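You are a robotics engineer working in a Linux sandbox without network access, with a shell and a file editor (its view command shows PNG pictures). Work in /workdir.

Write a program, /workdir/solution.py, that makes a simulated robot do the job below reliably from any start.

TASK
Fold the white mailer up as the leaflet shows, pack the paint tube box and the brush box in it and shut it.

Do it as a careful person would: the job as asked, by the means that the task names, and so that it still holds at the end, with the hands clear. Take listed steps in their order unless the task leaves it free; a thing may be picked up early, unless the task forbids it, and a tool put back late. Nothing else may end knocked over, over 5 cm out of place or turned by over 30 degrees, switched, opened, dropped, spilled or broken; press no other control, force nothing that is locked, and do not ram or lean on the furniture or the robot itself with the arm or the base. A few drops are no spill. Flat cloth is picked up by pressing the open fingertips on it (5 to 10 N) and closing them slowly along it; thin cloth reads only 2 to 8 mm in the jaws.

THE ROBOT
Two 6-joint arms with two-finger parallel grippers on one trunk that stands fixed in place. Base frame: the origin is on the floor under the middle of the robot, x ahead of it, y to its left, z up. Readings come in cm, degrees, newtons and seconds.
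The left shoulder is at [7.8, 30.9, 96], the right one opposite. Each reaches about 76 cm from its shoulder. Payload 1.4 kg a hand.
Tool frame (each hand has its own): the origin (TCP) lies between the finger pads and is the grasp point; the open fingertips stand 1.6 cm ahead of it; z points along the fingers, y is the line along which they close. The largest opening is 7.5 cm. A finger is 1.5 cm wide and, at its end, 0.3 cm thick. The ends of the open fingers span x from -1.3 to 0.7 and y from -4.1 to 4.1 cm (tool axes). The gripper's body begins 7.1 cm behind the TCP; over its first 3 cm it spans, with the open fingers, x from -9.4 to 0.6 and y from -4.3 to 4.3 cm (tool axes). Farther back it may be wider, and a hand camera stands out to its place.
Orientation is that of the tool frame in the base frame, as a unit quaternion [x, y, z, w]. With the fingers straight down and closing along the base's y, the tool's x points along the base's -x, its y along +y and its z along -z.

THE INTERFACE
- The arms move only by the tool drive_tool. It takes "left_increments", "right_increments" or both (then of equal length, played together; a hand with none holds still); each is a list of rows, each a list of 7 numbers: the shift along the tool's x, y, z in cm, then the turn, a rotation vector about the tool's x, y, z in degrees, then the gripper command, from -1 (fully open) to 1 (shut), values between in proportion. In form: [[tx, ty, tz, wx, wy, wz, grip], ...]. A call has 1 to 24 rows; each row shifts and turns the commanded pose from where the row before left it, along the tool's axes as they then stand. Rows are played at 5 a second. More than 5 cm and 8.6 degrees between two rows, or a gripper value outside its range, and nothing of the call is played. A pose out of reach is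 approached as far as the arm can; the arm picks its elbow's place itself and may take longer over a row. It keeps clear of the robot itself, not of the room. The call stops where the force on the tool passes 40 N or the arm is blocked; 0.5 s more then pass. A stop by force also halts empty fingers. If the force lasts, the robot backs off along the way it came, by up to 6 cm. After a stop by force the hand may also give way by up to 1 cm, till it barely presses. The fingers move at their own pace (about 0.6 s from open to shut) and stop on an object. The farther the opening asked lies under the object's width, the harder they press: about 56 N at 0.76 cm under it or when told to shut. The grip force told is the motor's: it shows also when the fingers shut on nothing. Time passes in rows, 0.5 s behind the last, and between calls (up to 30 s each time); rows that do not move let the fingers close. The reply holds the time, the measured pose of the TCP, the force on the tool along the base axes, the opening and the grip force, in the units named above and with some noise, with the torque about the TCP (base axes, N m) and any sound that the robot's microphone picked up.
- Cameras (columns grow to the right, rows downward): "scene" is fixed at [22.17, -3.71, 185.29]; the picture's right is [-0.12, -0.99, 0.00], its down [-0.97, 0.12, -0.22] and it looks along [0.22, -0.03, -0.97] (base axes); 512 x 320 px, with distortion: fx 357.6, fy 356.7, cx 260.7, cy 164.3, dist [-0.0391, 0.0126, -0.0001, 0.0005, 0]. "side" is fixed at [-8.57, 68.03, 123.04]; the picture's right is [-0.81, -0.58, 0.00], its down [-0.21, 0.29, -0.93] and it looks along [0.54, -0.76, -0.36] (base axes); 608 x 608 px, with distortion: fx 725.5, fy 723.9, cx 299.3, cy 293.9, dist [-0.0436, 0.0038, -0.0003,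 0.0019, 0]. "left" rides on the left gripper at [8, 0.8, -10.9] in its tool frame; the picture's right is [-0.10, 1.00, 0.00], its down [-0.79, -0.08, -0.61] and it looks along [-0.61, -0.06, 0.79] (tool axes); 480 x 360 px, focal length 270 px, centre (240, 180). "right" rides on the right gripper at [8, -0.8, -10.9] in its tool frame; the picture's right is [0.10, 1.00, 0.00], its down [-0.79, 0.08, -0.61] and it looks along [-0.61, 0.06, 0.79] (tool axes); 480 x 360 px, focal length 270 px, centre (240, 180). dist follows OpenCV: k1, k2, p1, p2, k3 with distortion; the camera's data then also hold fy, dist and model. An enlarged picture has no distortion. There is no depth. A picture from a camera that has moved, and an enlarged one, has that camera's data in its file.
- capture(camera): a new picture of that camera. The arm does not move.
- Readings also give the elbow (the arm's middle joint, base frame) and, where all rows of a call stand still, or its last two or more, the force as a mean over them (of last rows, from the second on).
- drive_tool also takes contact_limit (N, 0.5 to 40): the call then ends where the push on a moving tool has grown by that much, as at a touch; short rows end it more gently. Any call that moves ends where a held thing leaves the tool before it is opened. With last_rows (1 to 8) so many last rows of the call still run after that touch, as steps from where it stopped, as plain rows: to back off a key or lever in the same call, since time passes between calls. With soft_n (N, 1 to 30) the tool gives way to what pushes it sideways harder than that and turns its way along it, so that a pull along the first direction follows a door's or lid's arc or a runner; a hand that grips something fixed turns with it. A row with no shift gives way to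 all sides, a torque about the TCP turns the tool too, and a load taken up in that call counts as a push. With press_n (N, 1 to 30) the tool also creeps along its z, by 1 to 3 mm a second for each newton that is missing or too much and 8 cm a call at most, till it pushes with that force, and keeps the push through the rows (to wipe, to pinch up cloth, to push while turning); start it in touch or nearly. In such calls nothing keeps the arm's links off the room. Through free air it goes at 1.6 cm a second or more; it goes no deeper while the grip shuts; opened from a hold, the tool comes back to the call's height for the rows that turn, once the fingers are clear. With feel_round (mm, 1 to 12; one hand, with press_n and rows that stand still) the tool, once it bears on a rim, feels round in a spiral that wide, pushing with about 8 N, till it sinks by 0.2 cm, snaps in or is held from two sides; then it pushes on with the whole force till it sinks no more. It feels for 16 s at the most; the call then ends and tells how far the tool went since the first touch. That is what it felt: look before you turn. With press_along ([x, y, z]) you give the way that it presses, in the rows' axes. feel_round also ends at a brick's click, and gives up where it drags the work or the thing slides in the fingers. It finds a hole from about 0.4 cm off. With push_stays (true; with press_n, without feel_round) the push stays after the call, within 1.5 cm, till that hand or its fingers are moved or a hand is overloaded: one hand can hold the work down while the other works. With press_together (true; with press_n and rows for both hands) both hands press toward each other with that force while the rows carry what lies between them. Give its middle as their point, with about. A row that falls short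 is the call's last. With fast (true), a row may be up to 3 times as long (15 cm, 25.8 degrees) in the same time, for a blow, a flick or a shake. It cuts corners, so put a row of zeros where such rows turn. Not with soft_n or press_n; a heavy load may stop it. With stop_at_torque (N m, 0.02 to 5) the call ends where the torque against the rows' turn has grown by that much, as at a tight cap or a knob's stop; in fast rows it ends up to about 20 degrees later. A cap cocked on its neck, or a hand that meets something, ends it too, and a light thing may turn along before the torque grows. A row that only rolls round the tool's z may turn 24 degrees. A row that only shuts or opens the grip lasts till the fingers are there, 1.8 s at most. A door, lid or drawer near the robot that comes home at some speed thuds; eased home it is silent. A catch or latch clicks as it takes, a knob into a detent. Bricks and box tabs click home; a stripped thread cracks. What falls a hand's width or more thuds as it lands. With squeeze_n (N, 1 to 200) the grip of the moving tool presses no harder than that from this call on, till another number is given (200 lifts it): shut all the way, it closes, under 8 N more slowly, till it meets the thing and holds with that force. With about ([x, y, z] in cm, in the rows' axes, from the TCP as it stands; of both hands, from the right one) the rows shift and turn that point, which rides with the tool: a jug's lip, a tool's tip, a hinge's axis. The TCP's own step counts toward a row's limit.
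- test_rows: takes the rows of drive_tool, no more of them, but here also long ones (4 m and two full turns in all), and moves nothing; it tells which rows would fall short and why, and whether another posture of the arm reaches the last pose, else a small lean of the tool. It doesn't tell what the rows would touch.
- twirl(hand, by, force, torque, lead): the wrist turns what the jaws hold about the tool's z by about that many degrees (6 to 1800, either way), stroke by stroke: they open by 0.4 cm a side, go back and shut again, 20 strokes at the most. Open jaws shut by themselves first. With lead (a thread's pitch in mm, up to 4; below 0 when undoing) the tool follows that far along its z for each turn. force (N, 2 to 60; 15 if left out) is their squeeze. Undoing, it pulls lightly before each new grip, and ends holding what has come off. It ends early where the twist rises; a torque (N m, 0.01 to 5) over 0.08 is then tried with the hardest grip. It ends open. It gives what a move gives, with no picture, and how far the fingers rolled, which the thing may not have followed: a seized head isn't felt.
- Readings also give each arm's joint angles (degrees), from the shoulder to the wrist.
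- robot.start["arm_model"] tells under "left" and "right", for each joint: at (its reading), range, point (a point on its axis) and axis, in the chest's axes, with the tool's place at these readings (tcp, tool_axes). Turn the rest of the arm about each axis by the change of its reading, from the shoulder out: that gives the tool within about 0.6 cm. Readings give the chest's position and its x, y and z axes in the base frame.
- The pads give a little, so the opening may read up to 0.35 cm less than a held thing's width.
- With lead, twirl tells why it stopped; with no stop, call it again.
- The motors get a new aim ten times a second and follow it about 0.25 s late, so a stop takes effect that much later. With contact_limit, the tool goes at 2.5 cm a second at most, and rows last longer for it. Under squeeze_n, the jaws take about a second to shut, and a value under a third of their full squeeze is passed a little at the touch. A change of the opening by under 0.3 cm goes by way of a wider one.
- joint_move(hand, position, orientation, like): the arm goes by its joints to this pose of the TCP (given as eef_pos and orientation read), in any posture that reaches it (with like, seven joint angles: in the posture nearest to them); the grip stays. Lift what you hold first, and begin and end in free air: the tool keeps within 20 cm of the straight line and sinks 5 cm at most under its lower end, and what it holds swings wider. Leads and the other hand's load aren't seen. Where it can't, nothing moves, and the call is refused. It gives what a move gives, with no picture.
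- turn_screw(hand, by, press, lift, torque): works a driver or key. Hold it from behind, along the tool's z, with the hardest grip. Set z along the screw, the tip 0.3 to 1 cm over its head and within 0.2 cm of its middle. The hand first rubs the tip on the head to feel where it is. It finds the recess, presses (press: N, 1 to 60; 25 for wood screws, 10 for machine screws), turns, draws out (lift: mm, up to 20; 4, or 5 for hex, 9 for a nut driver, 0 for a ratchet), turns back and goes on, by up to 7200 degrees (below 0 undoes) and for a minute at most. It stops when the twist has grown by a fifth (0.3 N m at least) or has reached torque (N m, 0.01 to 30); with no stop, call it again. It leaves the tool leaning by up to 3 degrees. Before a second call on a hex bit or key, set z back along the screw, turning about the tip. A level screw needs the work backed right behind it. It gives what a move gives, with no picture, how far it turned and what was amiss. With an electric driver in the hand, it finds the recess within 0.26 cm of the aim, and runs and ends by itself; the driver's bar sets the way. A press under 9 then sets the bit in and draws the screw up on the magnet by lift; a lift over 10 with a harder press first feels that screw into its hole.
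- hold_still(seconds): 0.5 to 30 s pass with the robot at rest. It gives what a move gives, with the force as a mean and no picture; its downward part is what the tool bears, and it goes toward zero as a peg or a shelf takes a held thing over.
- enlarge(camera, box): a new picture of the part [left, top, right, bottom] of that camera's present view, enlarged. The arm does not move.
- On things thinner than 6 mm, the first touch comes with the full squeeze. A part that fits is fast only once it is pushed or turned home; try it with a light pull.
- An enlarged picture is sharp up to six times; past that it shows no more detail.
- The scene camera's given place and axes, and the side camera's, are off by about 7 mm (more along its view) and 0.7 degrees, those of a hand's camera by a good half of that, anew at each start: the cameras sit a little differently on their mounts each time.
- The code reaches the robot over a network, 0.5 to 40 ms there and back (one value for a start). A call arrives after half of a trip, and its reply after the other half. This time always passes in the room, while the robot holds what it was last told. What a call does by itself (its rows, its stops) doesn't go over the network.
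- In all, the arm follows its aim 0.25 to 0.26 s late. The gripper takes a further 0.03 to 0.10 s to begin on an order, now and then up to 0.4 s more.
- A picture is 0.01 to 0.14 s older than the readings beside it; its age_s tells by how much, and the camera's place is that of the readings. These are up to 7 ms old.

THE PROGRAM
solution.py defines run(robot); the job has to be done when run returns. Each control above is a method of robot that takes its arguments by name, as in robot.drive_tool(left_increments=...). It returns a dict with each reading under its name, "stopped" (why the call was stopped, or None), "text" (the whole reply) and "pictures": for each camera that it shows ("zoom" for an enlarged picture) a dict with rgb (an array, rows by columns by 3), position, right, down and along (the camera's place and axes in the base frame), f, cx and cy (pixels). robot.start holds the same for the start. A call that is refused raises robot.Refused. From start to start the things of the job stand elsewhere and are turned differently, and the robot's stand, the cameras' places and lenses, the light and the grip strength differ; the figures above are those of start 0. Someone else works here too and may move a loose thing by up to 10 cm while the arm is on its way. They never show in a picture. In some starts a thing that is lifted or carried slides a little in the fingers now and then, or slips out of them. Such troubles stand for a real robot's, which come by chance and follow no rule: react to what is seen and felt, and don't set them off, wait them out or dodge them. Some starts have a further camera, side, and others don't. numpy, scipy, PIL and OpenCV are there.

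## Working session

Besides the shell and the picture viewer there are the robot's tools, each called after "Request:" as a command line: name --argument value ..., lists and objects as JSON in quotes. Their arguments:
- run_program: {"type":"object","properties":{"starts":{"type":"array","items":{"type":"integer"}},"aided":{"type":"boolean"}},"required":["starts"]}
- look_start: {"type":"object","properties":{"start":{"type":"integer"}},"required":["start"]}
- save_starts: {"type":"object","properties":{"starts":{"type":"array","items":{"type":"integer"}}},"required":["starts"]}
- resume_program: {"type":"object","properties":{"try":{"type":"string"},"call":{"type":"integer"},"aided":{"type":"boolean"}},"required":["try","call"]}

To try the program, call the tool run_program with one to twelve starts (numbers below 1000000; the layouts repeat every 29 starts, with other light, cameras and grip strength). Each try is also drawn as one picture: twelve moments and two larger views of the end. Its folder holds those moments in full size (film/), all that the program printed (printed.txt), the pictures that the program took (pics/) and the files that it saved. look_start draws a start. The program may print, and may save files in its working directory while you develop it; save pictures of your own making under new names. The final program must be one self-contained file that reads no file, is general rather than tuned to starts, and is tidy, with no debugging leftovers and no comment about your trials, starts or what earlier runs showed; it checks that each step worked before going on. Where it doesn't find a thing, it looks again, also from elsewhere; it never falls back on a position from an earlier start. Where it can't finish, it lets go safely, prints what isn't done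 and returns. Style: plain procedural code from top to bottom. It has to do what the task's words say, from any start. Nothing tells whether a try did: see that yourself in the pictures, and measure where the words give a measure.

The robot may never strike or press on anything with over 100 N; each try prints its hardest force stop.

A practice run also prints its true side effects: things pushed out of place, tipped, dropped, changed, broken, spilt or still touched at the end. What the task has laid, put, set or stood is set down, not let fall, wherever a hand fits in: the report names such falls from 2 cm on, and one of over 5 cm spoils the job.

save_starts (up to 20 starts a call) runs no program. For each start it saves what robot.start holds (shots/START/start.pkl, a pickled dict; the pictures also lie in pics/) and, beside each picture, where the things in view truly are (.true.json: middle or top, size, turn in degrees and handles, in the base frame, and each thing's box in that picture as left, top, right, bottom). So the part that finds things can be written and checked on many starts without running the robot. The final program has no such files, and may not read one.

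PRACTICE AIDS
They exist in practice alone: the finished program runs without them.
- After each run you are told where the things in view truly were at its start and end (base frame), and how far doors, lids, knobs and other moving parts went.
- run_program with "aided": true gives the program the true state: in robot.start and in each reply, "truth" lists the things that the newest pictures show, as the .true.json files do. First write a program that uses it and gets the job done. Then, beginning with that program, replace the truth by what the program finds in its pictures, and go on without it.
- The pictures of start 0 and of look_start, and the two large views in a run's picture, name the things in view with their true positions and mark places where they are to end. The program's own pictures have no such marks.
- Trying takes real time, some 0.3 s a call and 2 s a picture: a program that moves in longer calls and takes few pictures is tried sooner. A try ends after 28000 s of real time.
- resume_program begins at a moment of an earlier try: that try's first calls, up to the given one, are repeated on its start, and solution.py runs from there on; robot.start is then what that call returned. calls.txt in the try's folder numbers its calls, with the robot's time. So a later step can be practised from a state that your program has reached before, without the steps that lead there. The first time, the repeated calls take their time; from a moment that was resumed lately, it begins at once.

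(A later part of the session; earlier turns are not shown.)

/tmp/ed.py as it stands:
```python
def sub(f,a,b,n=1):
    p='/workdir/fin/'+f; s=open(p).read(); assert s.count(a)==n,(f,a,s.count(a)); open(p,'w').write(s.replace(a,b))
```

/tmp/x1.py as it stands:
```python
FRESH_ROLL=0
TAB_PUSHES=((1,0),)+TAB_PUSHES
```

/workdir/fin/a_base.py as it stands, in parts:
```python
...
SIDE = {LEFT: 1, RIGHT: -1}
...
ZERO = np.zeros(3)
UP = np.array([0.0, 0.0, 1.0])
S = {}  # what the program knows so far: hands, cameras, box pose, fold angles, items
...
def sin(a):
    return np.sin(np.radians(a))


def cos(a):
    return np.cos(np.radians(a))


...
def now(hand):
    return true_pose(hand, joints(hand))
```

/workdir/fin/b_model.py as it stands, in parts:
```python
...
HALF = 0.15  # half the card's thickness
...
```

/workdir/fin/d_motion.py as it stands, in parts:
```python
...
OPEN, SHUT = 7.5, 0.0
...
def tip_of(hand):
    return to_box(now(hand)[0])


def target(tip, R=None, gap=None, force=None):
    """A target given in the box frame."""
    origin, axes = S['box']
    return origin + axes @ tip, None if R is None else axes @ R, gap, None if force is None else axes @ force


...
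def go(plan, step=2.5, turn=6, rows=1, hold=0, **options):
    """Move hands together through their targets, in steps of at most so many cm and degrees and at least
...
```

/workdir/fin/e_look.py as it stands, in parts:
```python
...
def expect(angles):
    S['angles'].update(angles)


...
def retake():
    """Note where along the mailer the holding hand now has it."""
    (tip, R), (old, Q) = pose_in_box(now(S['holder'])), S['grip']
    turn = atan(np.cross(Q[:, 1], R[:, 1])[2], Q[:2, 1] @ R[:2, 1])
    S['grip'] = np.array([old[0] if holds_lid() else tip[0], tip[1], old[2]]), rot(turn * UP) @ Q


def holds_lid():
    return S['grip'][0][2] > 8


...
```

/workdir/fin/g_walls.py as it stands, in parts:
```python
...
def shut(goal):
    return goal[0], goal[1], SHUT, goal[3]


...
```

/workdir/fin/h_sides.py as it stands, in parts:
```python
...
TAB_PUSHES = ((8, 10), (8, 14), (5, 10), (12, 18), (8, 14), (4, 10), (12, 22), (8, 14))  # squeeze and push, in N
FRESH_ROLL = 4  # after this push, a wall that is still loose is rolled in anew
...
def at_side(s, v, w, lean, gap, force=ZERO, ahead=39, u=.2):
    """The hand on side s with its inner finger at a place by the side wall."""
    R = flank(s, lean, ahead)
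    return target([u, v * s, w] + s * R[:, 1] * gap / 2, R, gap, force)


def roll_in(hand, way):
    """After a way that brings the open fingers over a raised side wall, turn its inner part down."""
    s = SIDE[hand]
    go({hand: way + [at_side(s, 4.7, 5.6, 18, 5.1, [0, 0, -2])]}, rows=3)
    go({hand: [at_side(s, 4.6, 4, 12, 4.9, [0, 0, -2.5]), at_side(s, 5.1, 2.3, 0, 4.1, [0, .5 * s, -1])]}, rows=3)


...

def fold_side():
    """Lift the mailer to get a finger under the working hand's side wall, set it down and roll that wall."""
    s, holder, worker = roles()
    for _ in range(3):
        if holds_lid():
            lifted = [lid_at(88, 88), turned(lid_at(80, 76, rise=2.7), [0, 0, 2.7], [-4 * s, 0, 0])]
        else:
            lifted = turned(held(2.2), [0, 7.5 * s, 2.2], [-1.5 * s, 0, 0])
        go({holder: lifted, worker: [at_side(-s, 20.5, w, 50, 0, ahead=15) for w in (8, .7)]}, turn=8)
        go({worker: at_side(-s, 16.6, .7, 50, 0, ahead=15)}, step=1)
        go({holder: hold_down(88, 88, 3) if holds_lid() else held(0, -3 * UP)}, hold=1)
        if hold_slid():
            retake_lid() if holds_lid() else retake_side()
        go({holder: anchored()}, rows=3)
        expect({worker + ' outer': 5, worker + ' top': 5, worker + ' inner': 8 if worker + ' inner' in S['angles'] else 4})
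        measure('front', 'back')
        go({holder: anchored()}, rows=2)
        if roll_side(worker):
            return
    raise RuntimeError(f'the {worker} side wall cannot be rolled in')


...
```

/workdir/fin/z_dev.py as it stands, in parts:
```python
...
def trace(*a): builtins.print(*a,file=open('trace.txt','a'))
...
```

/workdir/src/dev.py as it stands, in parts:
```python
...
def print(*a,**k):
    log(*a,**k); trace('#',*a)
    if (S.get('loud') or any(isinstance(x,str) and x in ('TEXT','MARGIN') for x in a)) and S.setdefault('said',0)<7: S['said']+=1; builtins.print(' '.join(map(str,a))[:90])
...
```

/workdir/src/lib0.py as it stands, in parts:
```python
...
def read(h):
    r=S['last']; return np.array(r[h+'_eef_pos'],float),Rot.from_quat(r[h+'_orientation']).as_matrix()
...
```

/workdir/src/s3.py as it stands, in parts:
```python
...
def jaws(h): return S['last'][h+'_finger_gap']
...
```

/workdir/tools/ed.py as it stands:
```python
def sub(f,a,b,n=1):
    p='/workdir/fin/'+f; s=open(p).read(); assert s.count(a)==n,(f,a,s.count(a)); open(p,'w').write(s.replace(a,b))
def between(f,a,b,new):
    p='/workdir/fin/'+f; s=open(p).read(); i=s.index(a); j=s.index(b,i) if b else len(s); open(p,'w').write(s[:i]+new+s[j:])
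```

Request:
run_program --starts '[60,94,64,67,74,98]' --aided true

```text
start 60: the program ran to its end; ended at 350 s after 186 calls; force stops 0; side effects: none; picture: runs/076_start60/film.png
truly, at the start (base frame, cm): white mailer middle [48.6, 7.9, 74.1], turned -111.0 degrees; paint tube box middle [59.6, -8.8, 76.0], turned -159.0 degrees; white mailer inside top [48.9, 7.8, 74.3], turned -111.0 degrees; brush box middle [48.8, 35.7, 75.5], turned -42.0 degrees; white mailer right inner wall middle [42.8, -7.3, 74.1], turned to -0.0 degrees (shut 90.0, open 0.0); white mailer left front ear middle [45.8, 19.5, 74.1], turned to -0.0 degrees (shut 90.0, open 0.0); white mailer right wall top middle [43.8, -4.8, 74.1], turned to -0.0 degrees (shut 90.0, open 0.0)
truly, at the end (base frame, cm): white mailer middle [39.7, -12.3, 74.1], turned -105.0 degrees; paint tube box middle [54.6, -35.6, 76.0], turned -179.0 degrees; white mailer inside top [40.1, -12.4, 74.3], turned -105.0 degrees; brush box middle [55.7, 41.2, 75.5], turned 1.0 degrees; white mailer tuck flap middle [45.6, -13.9, 89.5], turned to -0.3 degrees (shut 90.0, open 0.0); white mailer left inner wall middle [42.1, -3.6, 79.3], turned to 72.1 degrees (shut 90.0, open 0.0); white mailer left lid wing middle [47.3, -5.1, 83.3], turned to 1.2 degrees (shut 90.0, open 0.0); white mailer left wall top middle [42.7, -1.4, 78.4], turned to 41.5 degrees (shut 90.0, open 0.0); white mailer right lid wing middle [42.7, -22.3, 83.3], turned to 0.6 degrees (shut 90.0, open 0.0); white mailer left front ear middle [39.0, -3.8, 76.7], turned to 87.3 degrees (shut 90.0, open 0.0); white mailer lid middle [45.0, -13.7, 83.2], turned to 0.6 degrees (shut 90.0, open 0.0); white mailer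 left outer wall middle [42.3, -2.8, 76.1], turned to 51.7 degrees (shut 90.0, open 0.0); white mailer left back ear middle [44.5, -5.3, 76.6], turned to 90.0 degrees (shut 90.0, open 0.0); white mailer front wall middle [35.1, -11.1, 76.5], turned to 81.0 degrees (shut 90.0, open 0.0); white mailer back wall middle [44.3, -13.5, 76.6], turned to 83.2 degrees (shut 90.0, open 0.0); white mailer right back ear middle [41.7, -23.1, 76.4], turned to -0.9 degrees (shut 90.0, open 0.0)
truly, parts that move: white mailer right inner wall turns from 90 (shut) to 0 (open) degrees: -0 at the start, -0 to 21.8 on the way, 9 at the end; white mailer left front ear turns from 90 (shut) to 0 (open) degrees: -0 at the start, -3.4 to 172 on the way, 87.3 at the end; white mailer right wall top turns from 90 (shut) to 0 (open) degrees: -0 at the start, -0 to 14.4 on the way, 2.8 at the end; white mailer front wall turns from 90 (shut) to 0 (open) degrees: 0 at the start, 0 to 137.3 on the way, 81 at the end; white mailer right front ear turns from 90 (shut) to 0 (open) degrees: -0 at the start, -0 to 0.2 on the way, 0.2 at the end; white mailer left outer wall turns from 90 (shut) to 0 (open) degrees: -0 at the start, -0 to 90.9 on the way, 51.7 at the end; white mailer left wall top turns from 90 (shut) to 0 (open) degrees: -0 at the start, -0 to 89.9 on the way, 41.5 at the end; white mailer left inner wall turns from 90 (shut) to 0 (open) degrees: 0 at the start, 0 to 123.9 on the way, 72.1 at the end
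176 roll_side:18 TEXT ['stopped in row 10 (left hand): the arm was blocked; the commanded 
177 roll_side:18 TEXT ['stopped in row 16 (left hand): the arm was blocked; the commanded 
Stopped: the left side wall does not click home. Not done: roll the first side wall, change hands, fold the other two ears, roll the other side wall, pack the two boxes, fold the wings, fold the tuck flap, shut the lid

start 94: the program ran to its end; ended at 410 s after 242 calls; force stops 0; side effects: none; picture: runs/076_start94/film.png
truly, at the start (base frame, cm): white mailer middle [28.4, 5.0, 74.1], turned -108.0 degrees; paint tube box middle [43.0, -14.7, 76.0], turned -134.0 degrees; white mailer inside top [28.8, 4.9, 74.3], turned -108.0 degrees; brush box middle [42.1, 26.5, 75.5], turned -48.0 degrees; white mailer left inner wall middle [33.5, 20.5, 74.1], turned to -0.0 degrees (shut 90.0, open 0.0); white mailer left wall top middle [32.7, 17.9, 74.1], turned to -0.0 degrees (shut 90.0, open 0.0); white mailer right back ear middle [31.7, -6.5, 74.1], turned to 0.0 degrees (shut 90.0, open 0.0); white mailer left outer wall middle [31.8, 15.2, 74.1], turned to -0.0 degrees (shut 90.0, open 0.0); white mailer right lid wing middle [38.5, -7.7, 74.1], turned to 0.0 degrees (shut 90.0, open 0.0); white mailer right wall top middle [24.1, -7.9, 74.1], turned to -0.0 degrees (shut 90.0, open 0.0); white mailer right outer wall middle [25.0, -5.3, 74.1], turned to -0.0 degrees (shut 90.0, open 0.0); white mailer left back ear middle [37.8, 12.2, 74.1], turned to 0.0 degrees (shut 90.0, open 0.0); white mailer right inner wall middle [23.3, -10.5, 74.1], turned to 0.0 degrees (shut 90.0, open 0.0); white mailer left front ear middle [25.1, 16.4, 74.1], turned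 to -0.0 degrees (shut 90.0, open 0.0); white mailer back wall middle [34.9, 2.8, 74.1], turned to -0.0 degrees (shut 90.0, open 0.0); white mailer lid middle [41.3, 0.7, 74.1], turned to -0.0 degrees (shut 90.0, open 0.0)
truly, at the end (base frame, cm): white mailer middle [38.4, -10.5, 74.1], turned -97.0 degrees; paint tube box middle [50.5, -35.6, 76.0], turned -179.0 degrees; white mailer inside top [38.8, -10.6, 74.3], turned -97.0 degrees; brush box middle [50.6, 39.1, 75.5], turned 0.0 degrees; white mailer right wall top middle [37.4, -18.5, 79.1], turned to 88.0 degrees (shut 90.0, open 0.0); white mailer right lid wing middle [41.6, -19.9, 83.3], turned to 0.8 degrees (shut 90.0, open 0.0); white mailer left lid wing middle [43.9, -2.2, 83.3], turned to 0.8 degrees (shut 90.0, open 0.0); white mailer left inner wall middle [39.7, -0.6, 80.2], turned to 76.3 degrees (shut 90.0, open 0.0); white mailer right front ear middle [34.7, -18.1, 76.5], turned to 89.3 degrees (shut 90.0, open 0.0); white mailer tuck flap middle [42.8, -11.1, 89.6], turned to -0.6 degrees (shut 90.0, open 0.0); white mailer right inner wall middle [37.5, -18.1, 76.7], turned to 91.1 degrees (shut 90.0, open 0.0); white mailer right outer wall middle [37.4, -18.8, 76.6], turned to 89.4 degrees (shut 90.0, open 0.0); white mailer left wall top middle [39.9, 0.9, 78.3], turned to 9.8 degrees (shut 90.0, open 0.0); white mailer lid middle [42.8, -11.1, 83.3], turned to -1.2 degrees (shut 90.0, open 0.0); white mailer left front ear middle [36.8, -2.2, 76.5], turned to 87.9 degrees (shut 90.0, open 0.0); white mailer right back ear middle [39.9, -18.8, 76.4], turned to 89.3 degrees (shut 90.0, open 0.0)
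truly, parts that move: white mailer left inner wall turns from 90 (shut) to 0 (open) degrees: -0 at the start, -0 to 127.9 on the way, 76.3 at the end; white mailer left wall top turns from 90 (shut) to 0 (open) degrees: -0 at the start, -9.2 to 97 on the way, 9.8 at the end; white mailer right back ear turns from 90 (shut) to 0 (open) degrees: 0 at the start, -12.5 to 172 on the way, 89.3 at the end; white mailer left outer wall turns from 90 (shut) to 0 (open) degrees: -0 at the start, -1.2 to 90.6 on the way, 58.4 at the end; white mailer right lid wing turns from 90 (shut) to 0 (open) degrees: 0 at the start, -1 to 0.9 on the way, 0.8 at the end; white mailer right wall top turns from 90 (shut) to 0 (open) degrees: -0 at the start, -0 to 96.1 on the way, 88 at the end; white mailer right outer wall turns from 90 (shut) to 0 (open) degrees: -0 at the start, -0 to 90.5 on the way, 89.4 at the end; white mailer left back ear turns from 90 (shut) to 0 (open) degrees: 0 at the start, -12.5 to 172 on the way, 90.3 at the end
9 calibrate:9 TEXT ["right hand out of reach, approached as far as the arm can: row 9 (row
Stopped: the left side wall does not click home. Not done: roll the other side wall, pack the two boxes, fold the wings, fold the tuck flap, shut the lid

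start 64: the program ran to its end; ended at 458 s after 256 calls; force stops 0; side effects: none; picture: runs/076_start64/film.png
truly, at the start (base frame, cm): white mailer middle [45.8, -4.6, 74.1], turned -67.0 degrees; paint tube box middle [63.4, -13.4, 76.0], turned -169.0 degrees; white mailer inside top [46.1, -4.4, 74.3], turned -67.0 degrees; brush box middle [42.8, 20.2, 75.5], turned -27.0 degrees; white mailer front wall middle [39.5, -7.3, 74.1], turned to 0.0 degrees (shut 90.0, open 0.0); white mailer right front ear middle [43.5, -16.3, 74.1], turned to -0.0 degrees (shut 90.0, open 0.0); white mailer left front ear middle [35.7, 1.8, 74.1], turned to -0.0 degrees (shut 90.0, open 0.0); white mailer right outer wall middle [50.0, -14.5, 74.1], turned to -0.0 degrees (shut 90.0, open 0.0); white mailer right wall top middle [51.1, -17.0, 74.1], turned to -0.0 degrees (shut 90.0, open 0.0); white mailer right inner wall middle [52.2, -19.5, 74.1], turned to 0.0 degrees (shut 90.0, open 0.0); white mailer left outer wall middle [41.5, 5.4, 74.1], turned to -0.0 degrees (shut 90.0, open 0.0); white mailer left wall top middle [40.4, 7.9, 74.1], turned to -0.0 degrees (shut 90.0, open 0.0); white mailer right back ear middle [55.8, -11.0, 74.1], turned to 0.0 degrees (shut 90.0, open 0.0); white mailer back wall middle [52.1, -1.8, 74.1], turned to -0.0 degrees (shut 90.0, open 0.0); white mailer left inner wall middle [39.3, 10.4, 74.1], turned to -0.0 degrees (shut 90.0, open 0.0); measuring jug middle [67.0, 70.0, 98.2], turned 100.0 degrees
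truly, at the end (base frame, cm): white mailer middle [38.1, -10.9, 74.1], turned -99.0 degrees; paint tube box middle [53.4, -36.3, 76.0], turned -179.0 degrees; white mailer inside top [38.5, -11.0, 74.3], turned -99.0 degrees; brush box middle [54.8, 35.4, 75.5], turned 0.0 degrees; white mailer right wall top middle [36.9, -18.8, 79.0], turned to 92.1 degrees (shut 90.0, open 0.0); white mailer right lid wing middle [41.4, -20.4, 83.3], turned to 1.1 degrees (shut 90.0, open 0.0); white mailer left lid wing middle [44.1, -2.8, 83.3], turned to 0.9 degrees (shut 90.0, open 0.0); white mailer right front ear middle [34.4, -18.4, 76.5], turned to 89.3 degrees (shut 90.0, open 0.0); white mailer tuck flap middle [43.0, -11.7, 89.6], turned to -0.5 degrees (shut 90.0, open 0.0); white mailer right inner wall middle [37.0, -18.4, 76.7], turned to 87.1 degrees (shut 90.0, open 0.0); white mailer right outer wall middle [36.9, -19.2, 76.6], turned to 89.4 degrees (shut 90.0, open 0.0); white mailer left inner wall middle [39.6, -1.7, 79.8], turned to 71.6 degrees (shut 90.0, open 0.0); white mailer right back ear middle [39.5, -19.2, 76.5], turned to 89.3 degrees (shut 90.0, open 0.0); white mailer lid middle [42.7, -11.6, 83.3], turned to -1.4 degrees (shut 90.0, open 0.0); white mailer left wall top middle [39.9, 0.4, 78.4], turned to 29.6 degrees (shut 90.0, open 0.0); white mailer front wall middle [33.8, -10.2, 76.6], turned to 89.2 degrees (shut 90.0, open 0.0)
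truly, parts that move: white mailer front wall turns from 90 (shut) to 0 (open) degrees: 0 at the start, 0 to 148.5 on the way, 89.2 at the end; white mailer right front ear turns from 90 (shut) to 0 (open) degrees: -0 at the start, -27.8 to 172 on the way, 89.3 at the end; white mailer left front ear turns from 90 (shut) to 0 (open) degrees: -0 at the start, -12.3 to 172 on the way, 88.4 at the end; white mailer right outer wall turns from 90 (shut) to 0 (open) degrees: -0 at the start, -0 to 90.5 on the way, 89.4 at the end; white mailer right wall top turns from 90 (shut) to 0 (open) degrees: -0 at the start, -0 to 93.6 on the way, 92.1 at the end; white mailer right inner wall turns from 90 (shut) to 0 (open) degrees: 0 at the start, 0 to 114.8 on the way, 87.1 at the end; white mailer left outer wall turns from 90 (shut) to 0 (open) degrees: -0 at the start, -0 to 90.6 on the way, 81.2 at the end; white mailer left wall top turns from 90 (shut) to 0 (open) degrees: -0 at the start, -0 to 80.9 on the way, 29.6 at the end
Stopped: the left side wall does not click home. Not done: roll the other side wall, pack the two boxes, fold the wings, fold the tuck flap, shut the lid

start 67: the program ran to its end; ended at 404 s after 237 calls; force stops 0; side effects: none; picture: runs/076_start67/film.png
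truly, at the start (base frame, cm): white mailer middle [42.7, 1.8, 74.1], turned -82.0 degrees; paint tube box middle [52.6, -16.9, 76.0], turned -124.0 degrees; white mailer inside top [43.1, 1.9, 74.3], turned -82.0 degrees; brush box middle [59.4, 22.3, 75.5], turned -30.0 degrees; white mailer left inner wall middle [40.4, 18.0, 74.1], turned to -0.0 degrees (shut 90.0, open 0.0); white mailer left wall top middle [40.8, 15.3, 74.1], turned to -0.0 degrees (shut 90.0, open 0.0); white mailer right inner wall middle [45.0, -14.3, 74.1], turned to 0.0 degrees (shut 90.0, open 0.0); white mailer left front ear middle [34.7, 10.7, 74.1], turned to -0.0 degrees (shut 90.0, open 0.0); white mailer left outer wall middle [41.2, 12.5, 74.1], turned to -0.0 degrees (shut 90.0, open 0.0)
truly, at the end (base frame, cm): white mailer middle [39.7, -11.0, 74.1], turned -103.0 degrees; paint tube box middle [53.5, -36.4, 76.0], turned 180.0 degrees; white mailer inside top [40.1, -11.1, 74.3], turned -103.0 degrees; brush box middle [53.8, 35.9, 75.5], turned 0.0 degrees; white mailer right wall top middle [37.9, -18.8, 79.1], turned to 85.3 degrees (shut 90.0, open 0.0); white mailer right lid wing middle [42.5, -20.7, 83.3], turned to 1.2 degrees (shut 90.0, open 0.0); white mailer right front ear middle [35.5, -18.2, 76.4], turned to 89.3 degrees (shut 90.0, open 0.0); white mailer right inner wall middle [38.0, -18.4, 76.7], turned to 93.9 degrees (shut 90.0, open 0.0); white mailer right outer wall middle [37.9, -19.1, 76.6], turned to 89.4 degrees (shut 90.0, open 0.0); white mailer left inner wall middle [41.8, -1.3, 80.0], turned to 74.9 degrees (shut 90.0, open 0.0); white mailer left lid wing middle [46.3, -3.3, 83.3], turned to 0.8 degrees (shut 90.0, open 0.0);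 white mailer tuck flap middle [44.7, -12.1, 89.6], turned to -0.4 degrees (shut 90.0, open 0.0); white mailer right back ear middle [40.6, -19.4, 76.5], turned to 89.3 degrees (shut 90.0, open 0.0); white mailer lid middle [44.4, -12.0, 83.3], turned to 0.7 degrees (shut 90.0, open 0.0); white mailer front wall middle [35.4, -10.0, 76.6], turned to 91.0 degrees (shut 90.0, open 0.0); white mailer left wall top middle [42.2, 0.3, 78.3], turned to 15.8 degrees (shut 90.0, open 0.0)
truly, parts that move: white mailer left inner wall turns from 90 (shut) to 0 (open) degrees: -0 at the start, -0 to 125.6 on the way, 74.9 at the end; white mailer left wall top turns from 90 (shut) to 0 (open) degrees: -0 at the start, -2.5 to 96.6 on the way, 15.8 at the end; white mailer right inner wall turns from 90 (shut) to 0 (open) degrees: 0 at the start, 0 to 112.7 on the way, 93.9 at the end; white mailer left front ear turns from 90 (shut) to 0 (open) degrees: -0 at the start, -1 to 172 on the way, 90 at the end; white mailer left outer wall turns from 90 (shut) to 0 (open) degrees: -0 at the start, -1.9 to 90.7 on the way, 58.1 at the end; white mailer right front ear turns from 90 (shut) to 0 (open) degrees: -0 at the start, -13.2 to 172 on the way, 89.3 at the end; white mailer right wall top turns from 90 (shut) to 0 (open) degrees: -0 at the start, -0 to 96 on the way, 85.3 at the end; white mailer right outer wall turns from 90 (shut) to 0 (open) degrees: -0 at the start, -0 to 90.5 on the way, 89.4 at the end
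Stopped: the left side wall does not click home. Not done: roll the other side wall, pack the two boxes, fold the wings, fold the tuck flap, shut the lid

start 74: the program ran to its end; ended at 407 s after 229 calls; force stops 1, the hardest at 40 N; side effects: none; picture: runs/076_start74/film.png
truly, at the start (base frame, cm): white mailer middle [46.7, 13.9, 74.1], turned -108.0 degrees; paint tube box middle [63.0, -9.7, 76.0], turned -144.0 degrees; white mailer inside top [47.1, 13.8, 74.3], turned -108.0 degrees; brush box middle [63.8, 34.2, 75.5], turned 6.0 degrees; white mailer left front ear middle [43.4, 25.3, 74.1], turned to -0.0 degrees (shut 90.0, open 0.0); white mailer left inner wall middle [51.8, 29.4, 74.1], turned to -0.0 degrees (shut 90.0, open 0.0)
truly, at the end (base frame, cm): white mailer middle [30.5, 9.2, 78.5], turned -74.0 degrees; paint tube box middle [53.3, -36.1, 76.0], turned 180.0 degrees; white mailer inside top [30.7, 9.3, 78.1], turned -74.0 degrees; brush box middle [53.5, 48.4, 75.5], turned 0.0 degrees; white mailer left front ear middle [30.0, 17.4, 81.4], turned to 89.3 degrees (shut 90.0, open 0.0); white mailer front wall middle [32.0, 9.7, 83.2], turned to 90.0 degrees (shut 90.0, open 0.0); white mailer left wall top middle [32.9, 18.3, 79.3], turned to 86.1 degrees (shut 90.0, open 0.0); white mailer right front ear middle [34.4, 2.0, 81.4], turned to 90.2 degrees (shut 90.0, open 0.0); white mailer left inner wall middle [30.8, 17.2, 78.9], turned to 93.1 degrees (shut 90.0, open 0.0); white mailer left outer wall middle [30.5, 17.9, 78.9], turned to 89.4 degrees (shut 90.0, open 0.0); white mailer right inner wall middle [38.5, 1.3, 79.5], turned to 77.4 degrees (shut 90.0, open 0.0); white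 mailer right outer wall middle [35.0, 0.2, 78.8], turned to 49.7 degrees (shut 90.0, open 0.0); white mailer right wall top middle [37.5, -0.9, 79.2], turned to 19.3 degrees (shut 90.0, open 0.0); white mailer left back ear middle [31.2, 17.7, 76.0], turned to 89.5 degrees (shut 90.0, open 0.0); white mailer right back ear middle [35.6, 2.3, 76.0], turned to 87.9 degrees (shut 90.0, open 0.0); white mailer left lid wing middle [37.6, 20.5, 74.2], turned to 0.9 degrees (shut 90.0, open 0.0)
truly, parts that move: white mailer left front ear turns from 90 (shut) to 0 (open) degrees: -0 at the start, -7 to 172 on the way, 89.3 at the end; white mailer left inner wall turns from 90 (shut) to 0 (open) degrees: -0 at the start, -0 to 112.7 on the way, 93.1 at the end; white mailer front wall turns from 90 (shut) to 0 (open) degrees: 0 at the start, 0 to 139.9 on the way, 90 at the end; white mailer right front ear turns from 90 (shut) to 0 (open) degrees: -0 at the start, -1 to 172 on the way, 90.2 at the end; white mailer left outer wall turns from 90 (shut) to 0 (open) degrees: -0 at the start, -0 to 90.4 on the way, 89.4 at the end; white mailer left wall top turns from 90 (shut) to 0 (open) degrees: -0 at the start, -0 to 93.2 on the way, 86.1 at the end; white mailer right outer wall turns from 90 (shut) to 0 (open) degrees: -0 at the start, -2.2 to 90.5 on the way, 49.7 at the end; white mailer right inner wall turns from 90 (shut) to 0 (open) degrees: 0 at the start, 0 to 130.2 on the way, 77.4 at the end
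43 scoop:25 TEXT ['stopped in row 7 (right hand): the force on the tool passed its limit a
Stopped: the right side wall does not click home. Not done: roll the other side wall, pack the two boxes, fold the wings, fold the tuck flap, shut the lid

start 98: the program ran to its end; ended at 538 s after 331 calls; force stops 0; side effects: none; picture: runs/076_start98/film.png
truly, at the start (base frame, cm): white mailer middle [40.1, 12.0, 74.1], turned -112.0 degrees; paint tube box middle [55.3, -7.1, 76.0], turned -143.0 degrees; white mailer inside top [40.5, 11.9, 74.3], turned -112.0 degrees; brush box middle [61.0, 30.0, 75.5], turned -63.0 degrees; white mailer left front ear middle [37.5, 23.6, 74.1], turned to -0.0 degrees (shut 90.0, open 0.0); white mailer front wall middle [33.8, 14.6, 74.1], turned to 0.0 degrees (shut 90.0, open 0.0); white mailer left outer wall middle [44.1, 22.0, 74.1], turned to -0.0 degrees (shut 90.0, open 0.0); white mailer left wall top middle [45.1, 24.6, 74.1], turned to -0.0 degrees (shut 90.0, open 0.0); white mailer left inner wall middle [46.2, 27.1, 74.1], turned to -0.0 degrees (shut 90.0, open 0.0); white mailer right front ear middle [30.2, 5.4, 74.1], turned to -0.0 degrees (shut 90.0, open 0.0); white mailer left back ear middle [50.0, 18.7, 74.1], turned to 0.0 degrees (shut 90.0, open 0.0); white mailer back wall middle [46.5, 9.5, 74.1], turned to -0.0 degrees (shut 90.0, open 0.0); white mailer right outer wall middle [36.1, 2.0, 74.1], turned to -0.0 degrees (shut 90.0, open 0.0); white mailer right wall top middle [35.0, -0.6, 74.1], turned to -0.0 degrees (shut 90.0, open 0.0); white mailer left lid wing middle [56.0, 15.2, 74.1], turned to 0.0 degrees (shut 90.0, open 0.0); white mailer right back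 ear middle [42.6, 0.4, 74.1], turned to 0.0 degrees (shut 90.0, open 0.0)
truly, at the end (base frame, cm): white mailer middle [40.5, 6.6, 74.1], turned -93.0 degrees; paint tube box middle [39.1, 6.5, 76.3], turned -94.0 degrees; white mailer inside top [40.9, 6.6, 74.3], turned -93.0 degrees; brush box middle [42.6, 6.3, 75.8], turned -94.0 degrees; white mailer right wall top middle [40.0, -1.4, 79.1], turned to 82.8 degrees (shut 90.0, open 0.0); white mailer left wall top middle [41.0, 14.6, 79.0], turned to 93.5 degrees (shut 90.0, open 0.0); white mailer right outer wall middle [40.0, -1.7, 76.6], turned to 89.4 degrees (shut 90.0, open 0.0); white mailer left outer wall middle [41.0, 15.0, 76.6], turned to 89.4 degrees (shut 90.0, open 0.0); white mailer right lid wing middle [40.3, -0.5, 77.1], turned to 92.7 degrees (shut 90.0, open 0.0); white mailer right front ear middle [37.5, -1.2, 76.5], turned to 89.3 degrees (shut 90.0, open 0.0); white mailer right inner wall middle [40.1, -1.0, 76.8], turned to 96.3 degrees (shut 90.0, open 0.0); white mailer left lid wing middle [41.1, 13.7, 77.1], turned to 92.0 degrees (shut 90.0, open 0.0); white mailer left inner wall middle [41.0, 14.3, 76.6], turned to 85.6 degrees (shut 90.0, open 0.0); white mailer left back ear middle [43.5, 14.5, 76.4], turned to 89.3 degrees (shut 90.0, open 0.0); white mailer left front ear middle [38.5, 14.8, 76.5], turned to 89.3 degrees (shut 90.0, open 0.0); white mailer right back ear middle [42.6, -1.5, 76.4], turned to 89.3 degrees (shut 90.0, open 0.0)
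truly, parts that move: white mailer left front ear turns from 90 (shut) to 0 (open) degrees: -0 at the start, -1 to 172 on the way, 89.3 at the end; white mailer front wall turns from 90 (shut) to 0 (open) degrees: 0 at the start, 0 to 141.4 on the way, 89.5 at the end; white mailer left outer wall turns from 90 (shut) to 0 (open) degrees: -0 at the start, -1.9 to 90.7 on the way, 89.4 at the end; white mailer left wall top turns from 90 (shut) to 0 (open) degrees: -0 at the start, -0 to 95.6 on the way, 93.5 at the end; white mailer left inner wall turns from 90 (shut) to 0 (open) degrees: -0 at the start, -0 to 110.2 on the way, 85.6 at the end; white mailer right front ear turns from 90 (shut) to 0 (open) degrees: -0 at the start, -10.3 to 172 on the way, 89.3 at the end; white mailer left back ear turns from 90 (shut) to 0 (open) degrees: 0 at the start, -11 to 172.1 on the way, 89.3 at the end; white mailer back wall turns from 90 (shut) to 0 (open) degrees: -0 at the start, -0 to 141.5 on the way, 90.9 at the end
The mailer is folded, packed and shut.
```

```bash
cd /workdir && cat > tools/rt.py <<'E'
import sys,re
d=sys.argv[1]; a,b=int(sys.argv[2]),int(sys.argv[3]); side=0; n=0
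for l in open(d+'/trace.txt'):
    if l.startswith('#') and 'fold_side:1' in l and ' sc ' in l: side+=1; n=0
    if side!=a: continue
    if 'click' in l and n<b: print('click')
    m=re.match(r'(\d+) (roll_side|press_rim|roll_in):(\d+) l (.*) r (\[.*)\|(.*)@(\S+) (\S+) y(\S+) t(\d+)',l)
    if m:
        n+=1
        if n>b: break
        T=dict(x.split('=') for x in m[6].split()); w='L' if float(m[8])<0 else 'R'; h=m[4] if w=='L' else m[5]
        print(m[1],m[2]+':'+m[3],w,h,T.get(w+'out'),T.get(w+'top'),T.get(w+'in'),'t'+m[10])
E
for a in "60 1" "94 2" "64 2" "67 2" "98 2"; do set -- $a; echo == $a; python3 tools/rt.py runs/076_start$1 $2 13 | tail -n +3; done
```

```text
== 60 1
142 roll_in:4 L [0.9 6.2 3.2] e[ 0.7 -1.   0.9] F[0 0 3] g4.13 89 90 33 t0
143 roll_side:9 L [1.1 7.3 3.3] e[ 0.9 -0.6  0.8] F[ 2 -2  1] g0.96 89 71 104 t0
144 roll_side:18 L [1.1 7.7 3. ] e[ 0.5 -0.3  1.5] F[-3  2  5] g1.07 90 70 105 t0
145 roll_side:21 L [1.1 7.7 3.1] e[ 0.9 -0.3  0.6] F[ 2 -1 -1] g1.02 90 71 106 t0
146 roll_side:23 L [0.3 7.6 2.4] e[ 0.1 -0.2  0. ] F[0 2 0] g3.03 90 70 106 t0
147 press_rim:5 L [0.1 7.7 4.9] e[-0.7 -0.1 -0.6] F[-1  0 14] g0.01 89 71 104 t0
148 roll_in:3 L [-0.3  7.5  4. ] e[-0.5  0.4 -0.8] F[-1  1  1] g5.07 66 52 67 t0
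149 roll_in:4 L [0.9 6.5 3.7] e[ 0.7 -0.7  1.4] F[-3  0  6] g4.12 86 30 88 t0
150 press_rim:8 L [1.2 6.8 3.9] e[ 1.  -1.   1.6] F[-2  0  4] g3.18 91 18 102 t0
151 roll_side:9 L [1.8 7.7 4.9] e[ 1.6 -0.3  2.4] F[-1  1  6] g0.62 90 58 120 t0
152 roll_side:18 L [1.5 7.7 4.3] e[ 0.9 -0.3  2.8] F[-7  3 22] g0.72 90 68 107 t0
== 94 2
207 roll_in:4 L [0.4 6.8 2.9] e[ 0.2 -0.4  0.6] F[-1  1  2] g4.11 88 97 44 t2
208 roll_side:9 L [0.4 7.9 2.6] e[ 0.2 -0.   0.1] F[ 2 -4 -3] g0.90 90 70 110 t1
209 roll_side:18 L [0.7 7.8 2.3] e[ 0.1 -0.1  0.8] F[-2  1  4] g0.92 90 73 107 t0
210 roll_side:21 L [0.5 7.8 2.6] e[ 0.3 -0.2  0.3] F[ 1 -2  0] g0.93 90 73 107 t1
211 roll_side:23 L [0.2 7.8 2.4] e[-0.   0.   0.1] F[0 0 1] g3.04 90 75 104 t1
212 press_rim:5 L [0.  7.9 5.5] e[-0.8  0.1 -0. ] F[-2  0 15] g0.64 90 69 111 t0
213 roll_in:3 L [0.2 7.7 4.7] e[ 0.   0.6 -0.1] F[0 1 2] g5.07 67 44 76 t5
214 roll_in:4 L [0.9 6.8 3.8] e[ 0.7 -0.3  1.5] F[-1  3  6] g4.51 85 -7 124 t3
215 press_rim:8 L [1.1 7.  3.7] e[ 0.9 -0.8  1.4] F[ 1 -1  3] g4.46 85 -9 126 t2
216 roll_side:9 L [1.2 7.2 3.7] e[ 1.  -0.8  1.2] F[ 1 -2  1] g4.46 82 -8 127 t2
217 roll_side:21 L [1.1 7.  3.8] e[ 0.9 -1.   1.3] F[-2  1  1] g4.46 82 -7 126 t3
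== 64 2
210 roll_in:4 L [1.3 6.1 4. ] e[ 1.1 -1.   1.7] F[-1  0  3] g4.12 85 80 39 t0
211 roll_side:9 L [1.3 7.2 4. ] e[ 1.1 -0.8  1.5] F[ 1 -1  2] g1.18 89 81 86 t1
212 roll_side:21 L [1.2 7.  4.1] e[ 1.  -1.   1.6] F[-2  2  2] g1.17 89 81 87 t1
213 roll_side:23 L [1.2 6.7 3.9] e[ 1.  -1.1  1.6] F[ 1 -1  3] g2.99 84 67 69 t0
214 press_rim:5 L [0.3 8.5 5. ] e[-0.5  0.7 -0.5] F[ 0  0 10] g0.03 40 64 59 t0
215 roll_in:3 L [-0.   7.5  4.8] e[-0.2  0.4 -0. ] F[-1  1  1] g5.07 60 62 57 t1
216 roll_in:4 L [1.4 6.3 4.5] e[ 1.2 -0.8  2.2] F[-2  0  6] g4.16 80 40 78 t0
217 press_rim:8 L [1.6 6.5 4.7] e[ 1.4 -1.3  2.4] F[0 1 4] g3.14 86 31 89 t0
218 roll_side:9 L [1.9 7.1 5.1] e[ 1.7 -0.8  2.6] F[ 0 -1  4] g0.76 90 49 124 t0
219 roll_side:18 L [1.8 7.9 4.8] e[ 1.2 -0.1  3.3] F[-6  3 21] g0.77 90 53 122 t0
220 roll_side:21 L [1.8 7.7 5.1] e[ 1.6 -0.3  2.6] F[-1  1  4] g0.77 90 53 122 t0
== 67 2
201 roll_in:4 L [0.2 6.5 2.9] e[ 0.  -0.7  0.6] F[0 2 3] g4.11 88 97 44 t2
202 roll_side:9 L [0.2 7.8 2.6] e[-0.  -0.2  0.1] F[ 2 -4  0] g0.90 90 70 110 t1
203 roll_side:18 L [0.4 7.8 2.4] e[-0.2 -0.2  0.9] F[-3  2  4] g0.95 90 74 106 t1
204 roll_side:21 L [0.3 7.6 2.7] e[ 0.1 -0.3  0.3] F[ 1 -1  1] g0.95 90 75 106 t1
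205 roll_side:23 L [0.1 7.6 2.5] e[-0.1 -0.2  0.2] F[-1 -1  1] g3.02 90 70 108 t2
206 press_rim:5 L [0.1 7.6 5.4] e[-0.7 -0.2 -0.1] F[-1  0 12] g0.00 50 54 68 t0
207 roll_in:3 L [-0.1  7.5  4.8] e[-0.3  0.4 -0. ] F[-1  2  4] g5.14 62 38 82 t2
209 roll_in:4 L [-0.   6.3  3.6] e[-0.2 -0.8  1.3] F[-2  1  6] g4.70 81 None 118 t1
210 press_rim:8 L [0.2 6.5 3.7] e[ 0.  -1.3  1.4] F[-1 -1  3] g4.70 81 None 118 t1
211 roll_side:9 L [0.3 6.7 3.7] e[ 0.1 -1.3  1.2] F[-1 -1  2] g4.69 78 None 120 t1
212 roll_side:21 L [0.3 6.6 3.8] e[ 0.1 -1.4  1.3] F[-2  1  4] g4.69 79 None 120 t1
== 98 2
194 roll_in:4 L [0.5 6.5 2.8] e[ 0.3 -0.7  0.5] F[-1  0  2] g4.13 89 96 46 t2
195 roll_side:9 L [0.4 7.6 2.5] e[ 0.2 -0.3  0. ] F[ 2 -2 -2] g0.82 90 70 110 t1
196 roll_side:18 L [0.6 7.8 2.2] e[-0.  -0.2  0.7] F[-2  2  4] g0.93 90 72 108 t0
197 roll_side:21 L [0.4 7.6 2.5] e[ 0.2 -0.4  0.3] F[2 0 0] g0.93 90 73 108 t1
198 roll_side:23 L [0.1 7.7 2.2] e[-0.1 -0.1 -0.1] F[0 0 0] g3.03 90 74 105 t2
click
199 press_rim:5 L [0.4 7.8 5.3] e[-0.4 -0.  -0.2] F[-1 -1 14] g0.01 90 94 86 t0
200 roll_in:3 L [-0.8  7.8  3.6] e[-1.   0.7 -1.3] F[-1  2  0] g5.11 89 94 86 t2
201 roll_in:4 L [-0.3  7.7  1.8] e[-0.5  0.5 -0.5] F[0 0 0] g4.09 89 94 86 t2
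202 press_rim:8 L [0.1 7.8 2.2] e[-0.1  0.  -0.1] F[ 1 -1  0] g2.99 89 94 86 t2
```

```bash
cd /workdir && python3 - <<'E'
exec(open('/workdir/tools/ed.py').read())
between('h_sides.py','def roll_in(hand, way):','def fold_side():','''def roll_in(hand, way, outer):
    """After a way that brings the open fingers over a raised side wall, turn its inner part down.

    The outer finger keeps at the given distance from the mailer's middle.
    """
    s, force = SIDE[hand], 1
    go({hand: way}, rows=3)
    go({hand: [at_side(s, 4.6, 4, 12, outer - 4.3, -2.5 * UP), at_side(s, 5.1, 2.3, 0, outer - 5.1, [0, .5 * s, -1])]},
       rows=3)
    while tip_of(hand)[2] > 3.05 and force < 6:
        force = min(6, force + 3 * (tip_of(hand)[2] - 2.7))
        go({hand: at_side(s, 5.1, 2.3, 0, outer - 5.1, [0, .5 * s, -force])}, rows=3)


def roll_anew(hand):
    """From over a side wall that may have sprung back, push it upright and roll it in again."""
    s = SIDE[hand]
    go({hand: [at_side(s, 7.5, 11, 35, None, ahead=33), at_side(s, 7.5, 11, 35, OPEN, ahead=33)]}, rows=3)
    roll_in(hand, [at_side(s, 7, 7.2, 35, OPEN, ahead=33), at_side(s, 2.6, 7.6, 35, OPEN, [0, -s, 0], ahead=33),
                   at_side(s, 4.6, 6.6, 35, 5, [0, -s, 0], ahead=33), at_side(s, 4.7, 5.4, 22, 4.3, -1.5 * UP)], 8.7)


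def press_rim(hand, newtons):
    """From over a side wall, press on its top. Returns what was heard."""
    way = [at_side(SIDE[hand], 7.8, w, 0, SHUT, -force * UP, u=.8) for w, force in ((7, 0), (5.5, 1), (5.5, newtons))]
    return go({hand: way}, rows=3, hold=2) + go({hand: way[1::-1]}, rows=2)


def roll_side(hand):
    """From under its edge, raise a side wall, roll its inner part over the ears and push the tab home."""
    s, tilt = SIDE[hand], -3 if holds_lid() else 0
    go({hand: [at_side(s, 8.3 + 8.3 * cos(a) + .45 * sin(a), HALF + 8.3 * sin(a) - .45 * cos(a), lean, 0, ahead=ahead)
               for a, lean, ahead in ((15, 50, 15), (30, 48, 20), (45, 42, 26), (60, 35, 33), (75, 25, 38),
                                      (90, 18, 39))]}, rows=2)
    roll_in(hand, [at_side(s, 7.4, 8.1, 18, 2, [0, -2 * s, 0]), at_side(s, 5.8, 7.3, 18, 4, [0, -1.5 * s, -1]),
                   at_side(s, 4.7, 5.6, 18, 5.1, -2 * UP)], 9.2)
    widths = []
    for k, (squeeze, push) in enumerate(TAB_PUSHES):
        heard = go({hand: [at_side(s, 6.3, 2.3, tilt, 2.5), at_side(s, 7.1, 2.4, tilt / 3, 1.5),
                           shut(at_side(s, 7.5, 2.5, 2, .95))]}, rows=3, hold=2, squeeze_n=200)
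        if k == 0 and jaws(hand) < .55:
            go({hand: [at_side(s, 6.3, 2.5, 0, 3), at_side(s, 6.3, 8, 10, 3), at_side(s, 14, 9, 35, 1, ahead=25)]},
               rows=3)
            return False
        rolled = .78 < jaws(hand) < 1.4 and tip_of(hand)[2] < 4.3
        if rolled:
            S['box'] = target([0, tip_of(hand)[1] - (8.39 - jaws(hand) / 2) * s, 0], np.eye(3))[:2]
            retake()
        if rolled and jaws(hand) < 1.15 and 'click' not in heard:
            heard = go({hand: shut(at_side(s, 7.5, 1.5, 0, .95, -push * UP, u=.6))}, rows=4, hold=2, squeeze_n=squeeze)
        w = tip_of(hand)[2]
        widths.append(jaws(hand))
        heard += go({hand: shut(at_side(s, 7.5, min(w, 2.5), 0, .95))}, rows=3)
        if 'click' not in heard:
            heard = go({hand: [at_side(s, 6.9, w, 0, 1.9), at_side(s, 6.3, 2.3, tilt, 3)]},
                       rows=3, hold=10, squeeze_n=200)
        half_in = k >= 2 and .905 < np.mean(widths[-3:]) < 1.02  # a tab that has found its slot spreads the wall
        if 'click' not in heard and (half_in or not rolled or k == FRESH_ROLL):
            gap = max(3, jaws(hand) + .5)
            go({hand: [(*now(hand), gap, ZERO), at_side(s, 7.8 - gap / 2, 7.5, 0, gap)]}, rows=3)
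            heard = press_rim(hand, 12 + 2 * k) if rolled else ''
            if 'click' not in heard:
                roll_anew(hand)
            else:
                go({hand: [at_side(s, 6.3, w, 0, 3) for w in (7, 2.3)]}, rows=3)
        if 'click' in heard:
            expect({f'{hand} {name}': angle for name, angle in
                    (('outer', 90), ('top', 82), ('inner', 98), ('front ear', 90), ('back ear', 90))})
            return True
    raise RuntimeError(f'the {hand} side wall does not click home')


''')
sub('h_sides.py','''    go({hand: [at_side(s, 7.5, 11, 35, None, ahead=33), at_side(s, 7.5, 11, 35, OPEN, ahead=33)]}, rows=3)''','''    go({hand: [at_side(s, 7.5, 10, 15, 3), at_side(s, 7.5, 11, 35, OPEN, ahead=33)]}, rows=3)''')
E
python3 mk2.py extra=/tmp/x1.py "until=roll the other side wall"; OMP_NUM_THREADS=1 timeout 500 python3 tools/dry2.py 49,8,-21; grep -E "^4[0-5] " runs/076_start74/trace.txt | cut -c1-260;  sed -n '/^def scoop/,/^def raise_back/p' fin/g_walls.py; cat mk2.py
```

```text
(49.0, 8.0, -21.0) first holder r
40 scoop:19 l [1.3 6.2 0.4] e[0.1 0.2 0.1] F[ 0  2 12] g4.02 r [  2.  -18.3   1.7] e[0.1 0.  0. ] F[1 0 0] g3.02 | Rin=1 Rtop=1 @46.7 13.9 y-18 t0
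41 scoop:20 l [1.3 6.2 0.4] e[0.1 0.2 0.1] F[ 0  1 12] g4.02 r [  1.7 -17.2   0.3] e[-0.1  0.1 -0.2] F[-2 -4  2] g3.03 | Rin=1 Rtop=1 @46.7 13.9 y-18 t0
42 scoop:22 l [1.3 6.2 0.4] e[0.1 0.2 0.1] F[ 0  2 12] g4.02 r [  2.2 -16.8   2.7] e[-0.1  0.3  0.1] F[ 0 -2  2] g3.02 | Rin=4 Rout=7 Rtop=5 @46.7 13.9 y-18 t0
44 scoop:25 l [1.3 6.3 0.3] e[0.1 0.3 0.1] F[-1  0 13] g4.02 r [  2.7 -16.1   1.4] e[ 0.4 -1.3 -0.6] F[-1 -7  4] g3.06 | Rin=4 Rout=4 Rtop=5 @46.7 13.9 y-18 t0
45 scoop:27 l [1.3 6.3 0.4] e[0.1 0.3 0.1] F[ 0  1 12] g4.02 r [  2.9 -15.9   2. ] e[0.1 0.2 0.5] F[ 0 -1  2] g0.21 | Rin=22 Rout=1 Rtop=16 @46.7 13.9 y-18 t0
def scoop_room(s):
    holder, worker = HANDS[::s]
    return min(4, *(room(worker, floor_pin(s, w, 0, 1.2)) for w in (0, 7)),
               *(room(holder, pad(s, *each)) for each in ((19.8, 4), (19, 0), (18, 1.4, 25, 30), (15, 1, 50, 30, 0))))


def set_flat_station(s):
    """Plan the flat blank to lie where the hand on side s has room to take it and tilt it."""
    x = S['home'][0]
    set_box(max(np.clip(x - 2, 29.8, 38), S['edge'] + 5), 2 * s, -s * np.clip(2 * (36 - x), 0, 8))


def slide_blank(s):
    """Slide the flat blank to its station under the fingertips of both hands."""
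    def pins(w, newtons=0):
        return {hand: eased(hand, floor_pin(-side, w, newtons)) for hand, side in SIDE.items()}

    go(pins(7), step=3.5, turn=8)
    go(pins(1))
    go(pins(.3, 5), rows=3)
    set_flat_station(s)
    go(pins(.3, 5), step=.8, turn=3)
    go(pins(1), rows=3)
    go(pins(7))


def scoop(u, lean, push):
    """With the floor pinned, get the jaws on to a side flap. A finger pressed against the flap's edge flips it
    up once, after which it stays just off the table; the second time the finger rolls in under it."""
    def edge(v, w, *angles, **forces):
        return pad(s, v, w, *angles, u=u, **forces)

    for _ in range(4):
        S['side'] = max((1, -1), key=lambda s: scoop_room(s) + .01 * s * (S['box'][0][1] - 2))
        s, holder, worker = roles()
        if scoop_room(s) < .8:
            slide_blank(s)
        go({holder: pad(s, 19.8, 4), worker: floor_pin(s, 7, 0, 1.2)}, step=3.5, turn=8)
        before = S['box'][0]
        measure()
        if np.linalg.norm(S['box'][0] - before) < 1.5:
            break
    go({holder: edge(19.5, .6), worker: floor_pin(s, 1, 0, 1.2)})
    go({holder: [edge(19.3, 0), edge(19.3, 0, down=2), edge(18.8, 0, inward=.8, down=2),
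                 edge(18.45, 0, inward=2.5, down=2)], worker: [floor_pin(s, .25, f, 1.2) for f in (5, 10)]}, rows=2)
    go({holder: [edge(18.45, 0, inward=2.5), edge(18.35, 1.5, inward=2.5), edge(19.6, 1.2, lean)]}, step=.8, turn=8)
    go({holder: [edge(19.5, 0, lean), edge(19.3, 0, lean, down=2), edge(18.8, 0, lean, inward=.8, down=2),
                 edge(18.45, 0, lean, inward=push, down=2)]}, rows=2)
    go({holder: [edge(*each, inward=push) for each in ((18.45, 0, lean), (18.4, .7, lean + 2, 0),
                                                       (18.35, 1.4, lean + 15, 30), (18.2, 1.6, 50, 30, 0))]},
       step=.7, turn=8)
    go({holder: [edge(v, w, 50, 30, 0, inward=1) for v, w in ((17, 2.4), (16.3, 1.8), (16, 1.1))]}, step=.7)
    reached = now(holder)[0], S[holder]['aim'][1]
    go({holder: [pushing((*reached, gap), [0, -1.5 * s, 0]) for gap in (2.4, 1.8, 1.2, .6, SHUT)]}, rows=2, hold=2)
    go({worker: [floor_pin(s, 1, 0, 1.2), floor_pin(s, 7, 0, 1.2)]})
    if jaws(holder) < .1:
        go({holder: [pad(s, 15.5, 1.5, 50, 30, 0), pad(s, 17, 6, 50, 30, 0)]})
        return False
    expect({holder + ' inner': 22, holder + ' top': 16})
    measure()
    S['grip'] = pose_in_box(now(holder))
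    return True


def raise_back_off_table():
# usage: mk2.py [final] [until=STEPNAME] [extra=FILE]
import sys,glob,py_compile
a=dict((x.split('=')+[1])[:2] for x in sys.argv[1:]); src=''.join(open(f).read() for f in sorted(glob.glob('/workdir/fin/[a-i]_*.py')))
if 'final' not in a: src+=open('/workdir/fin/z_dev.py').read()+f'UNTIL={a.get("until")!r}\n'+(open(a['extra']).read() if 'extra' in a else '')
open('/workdir/solution.py','w').write(src); py_compile.compile('/workdir/solution.py')
```

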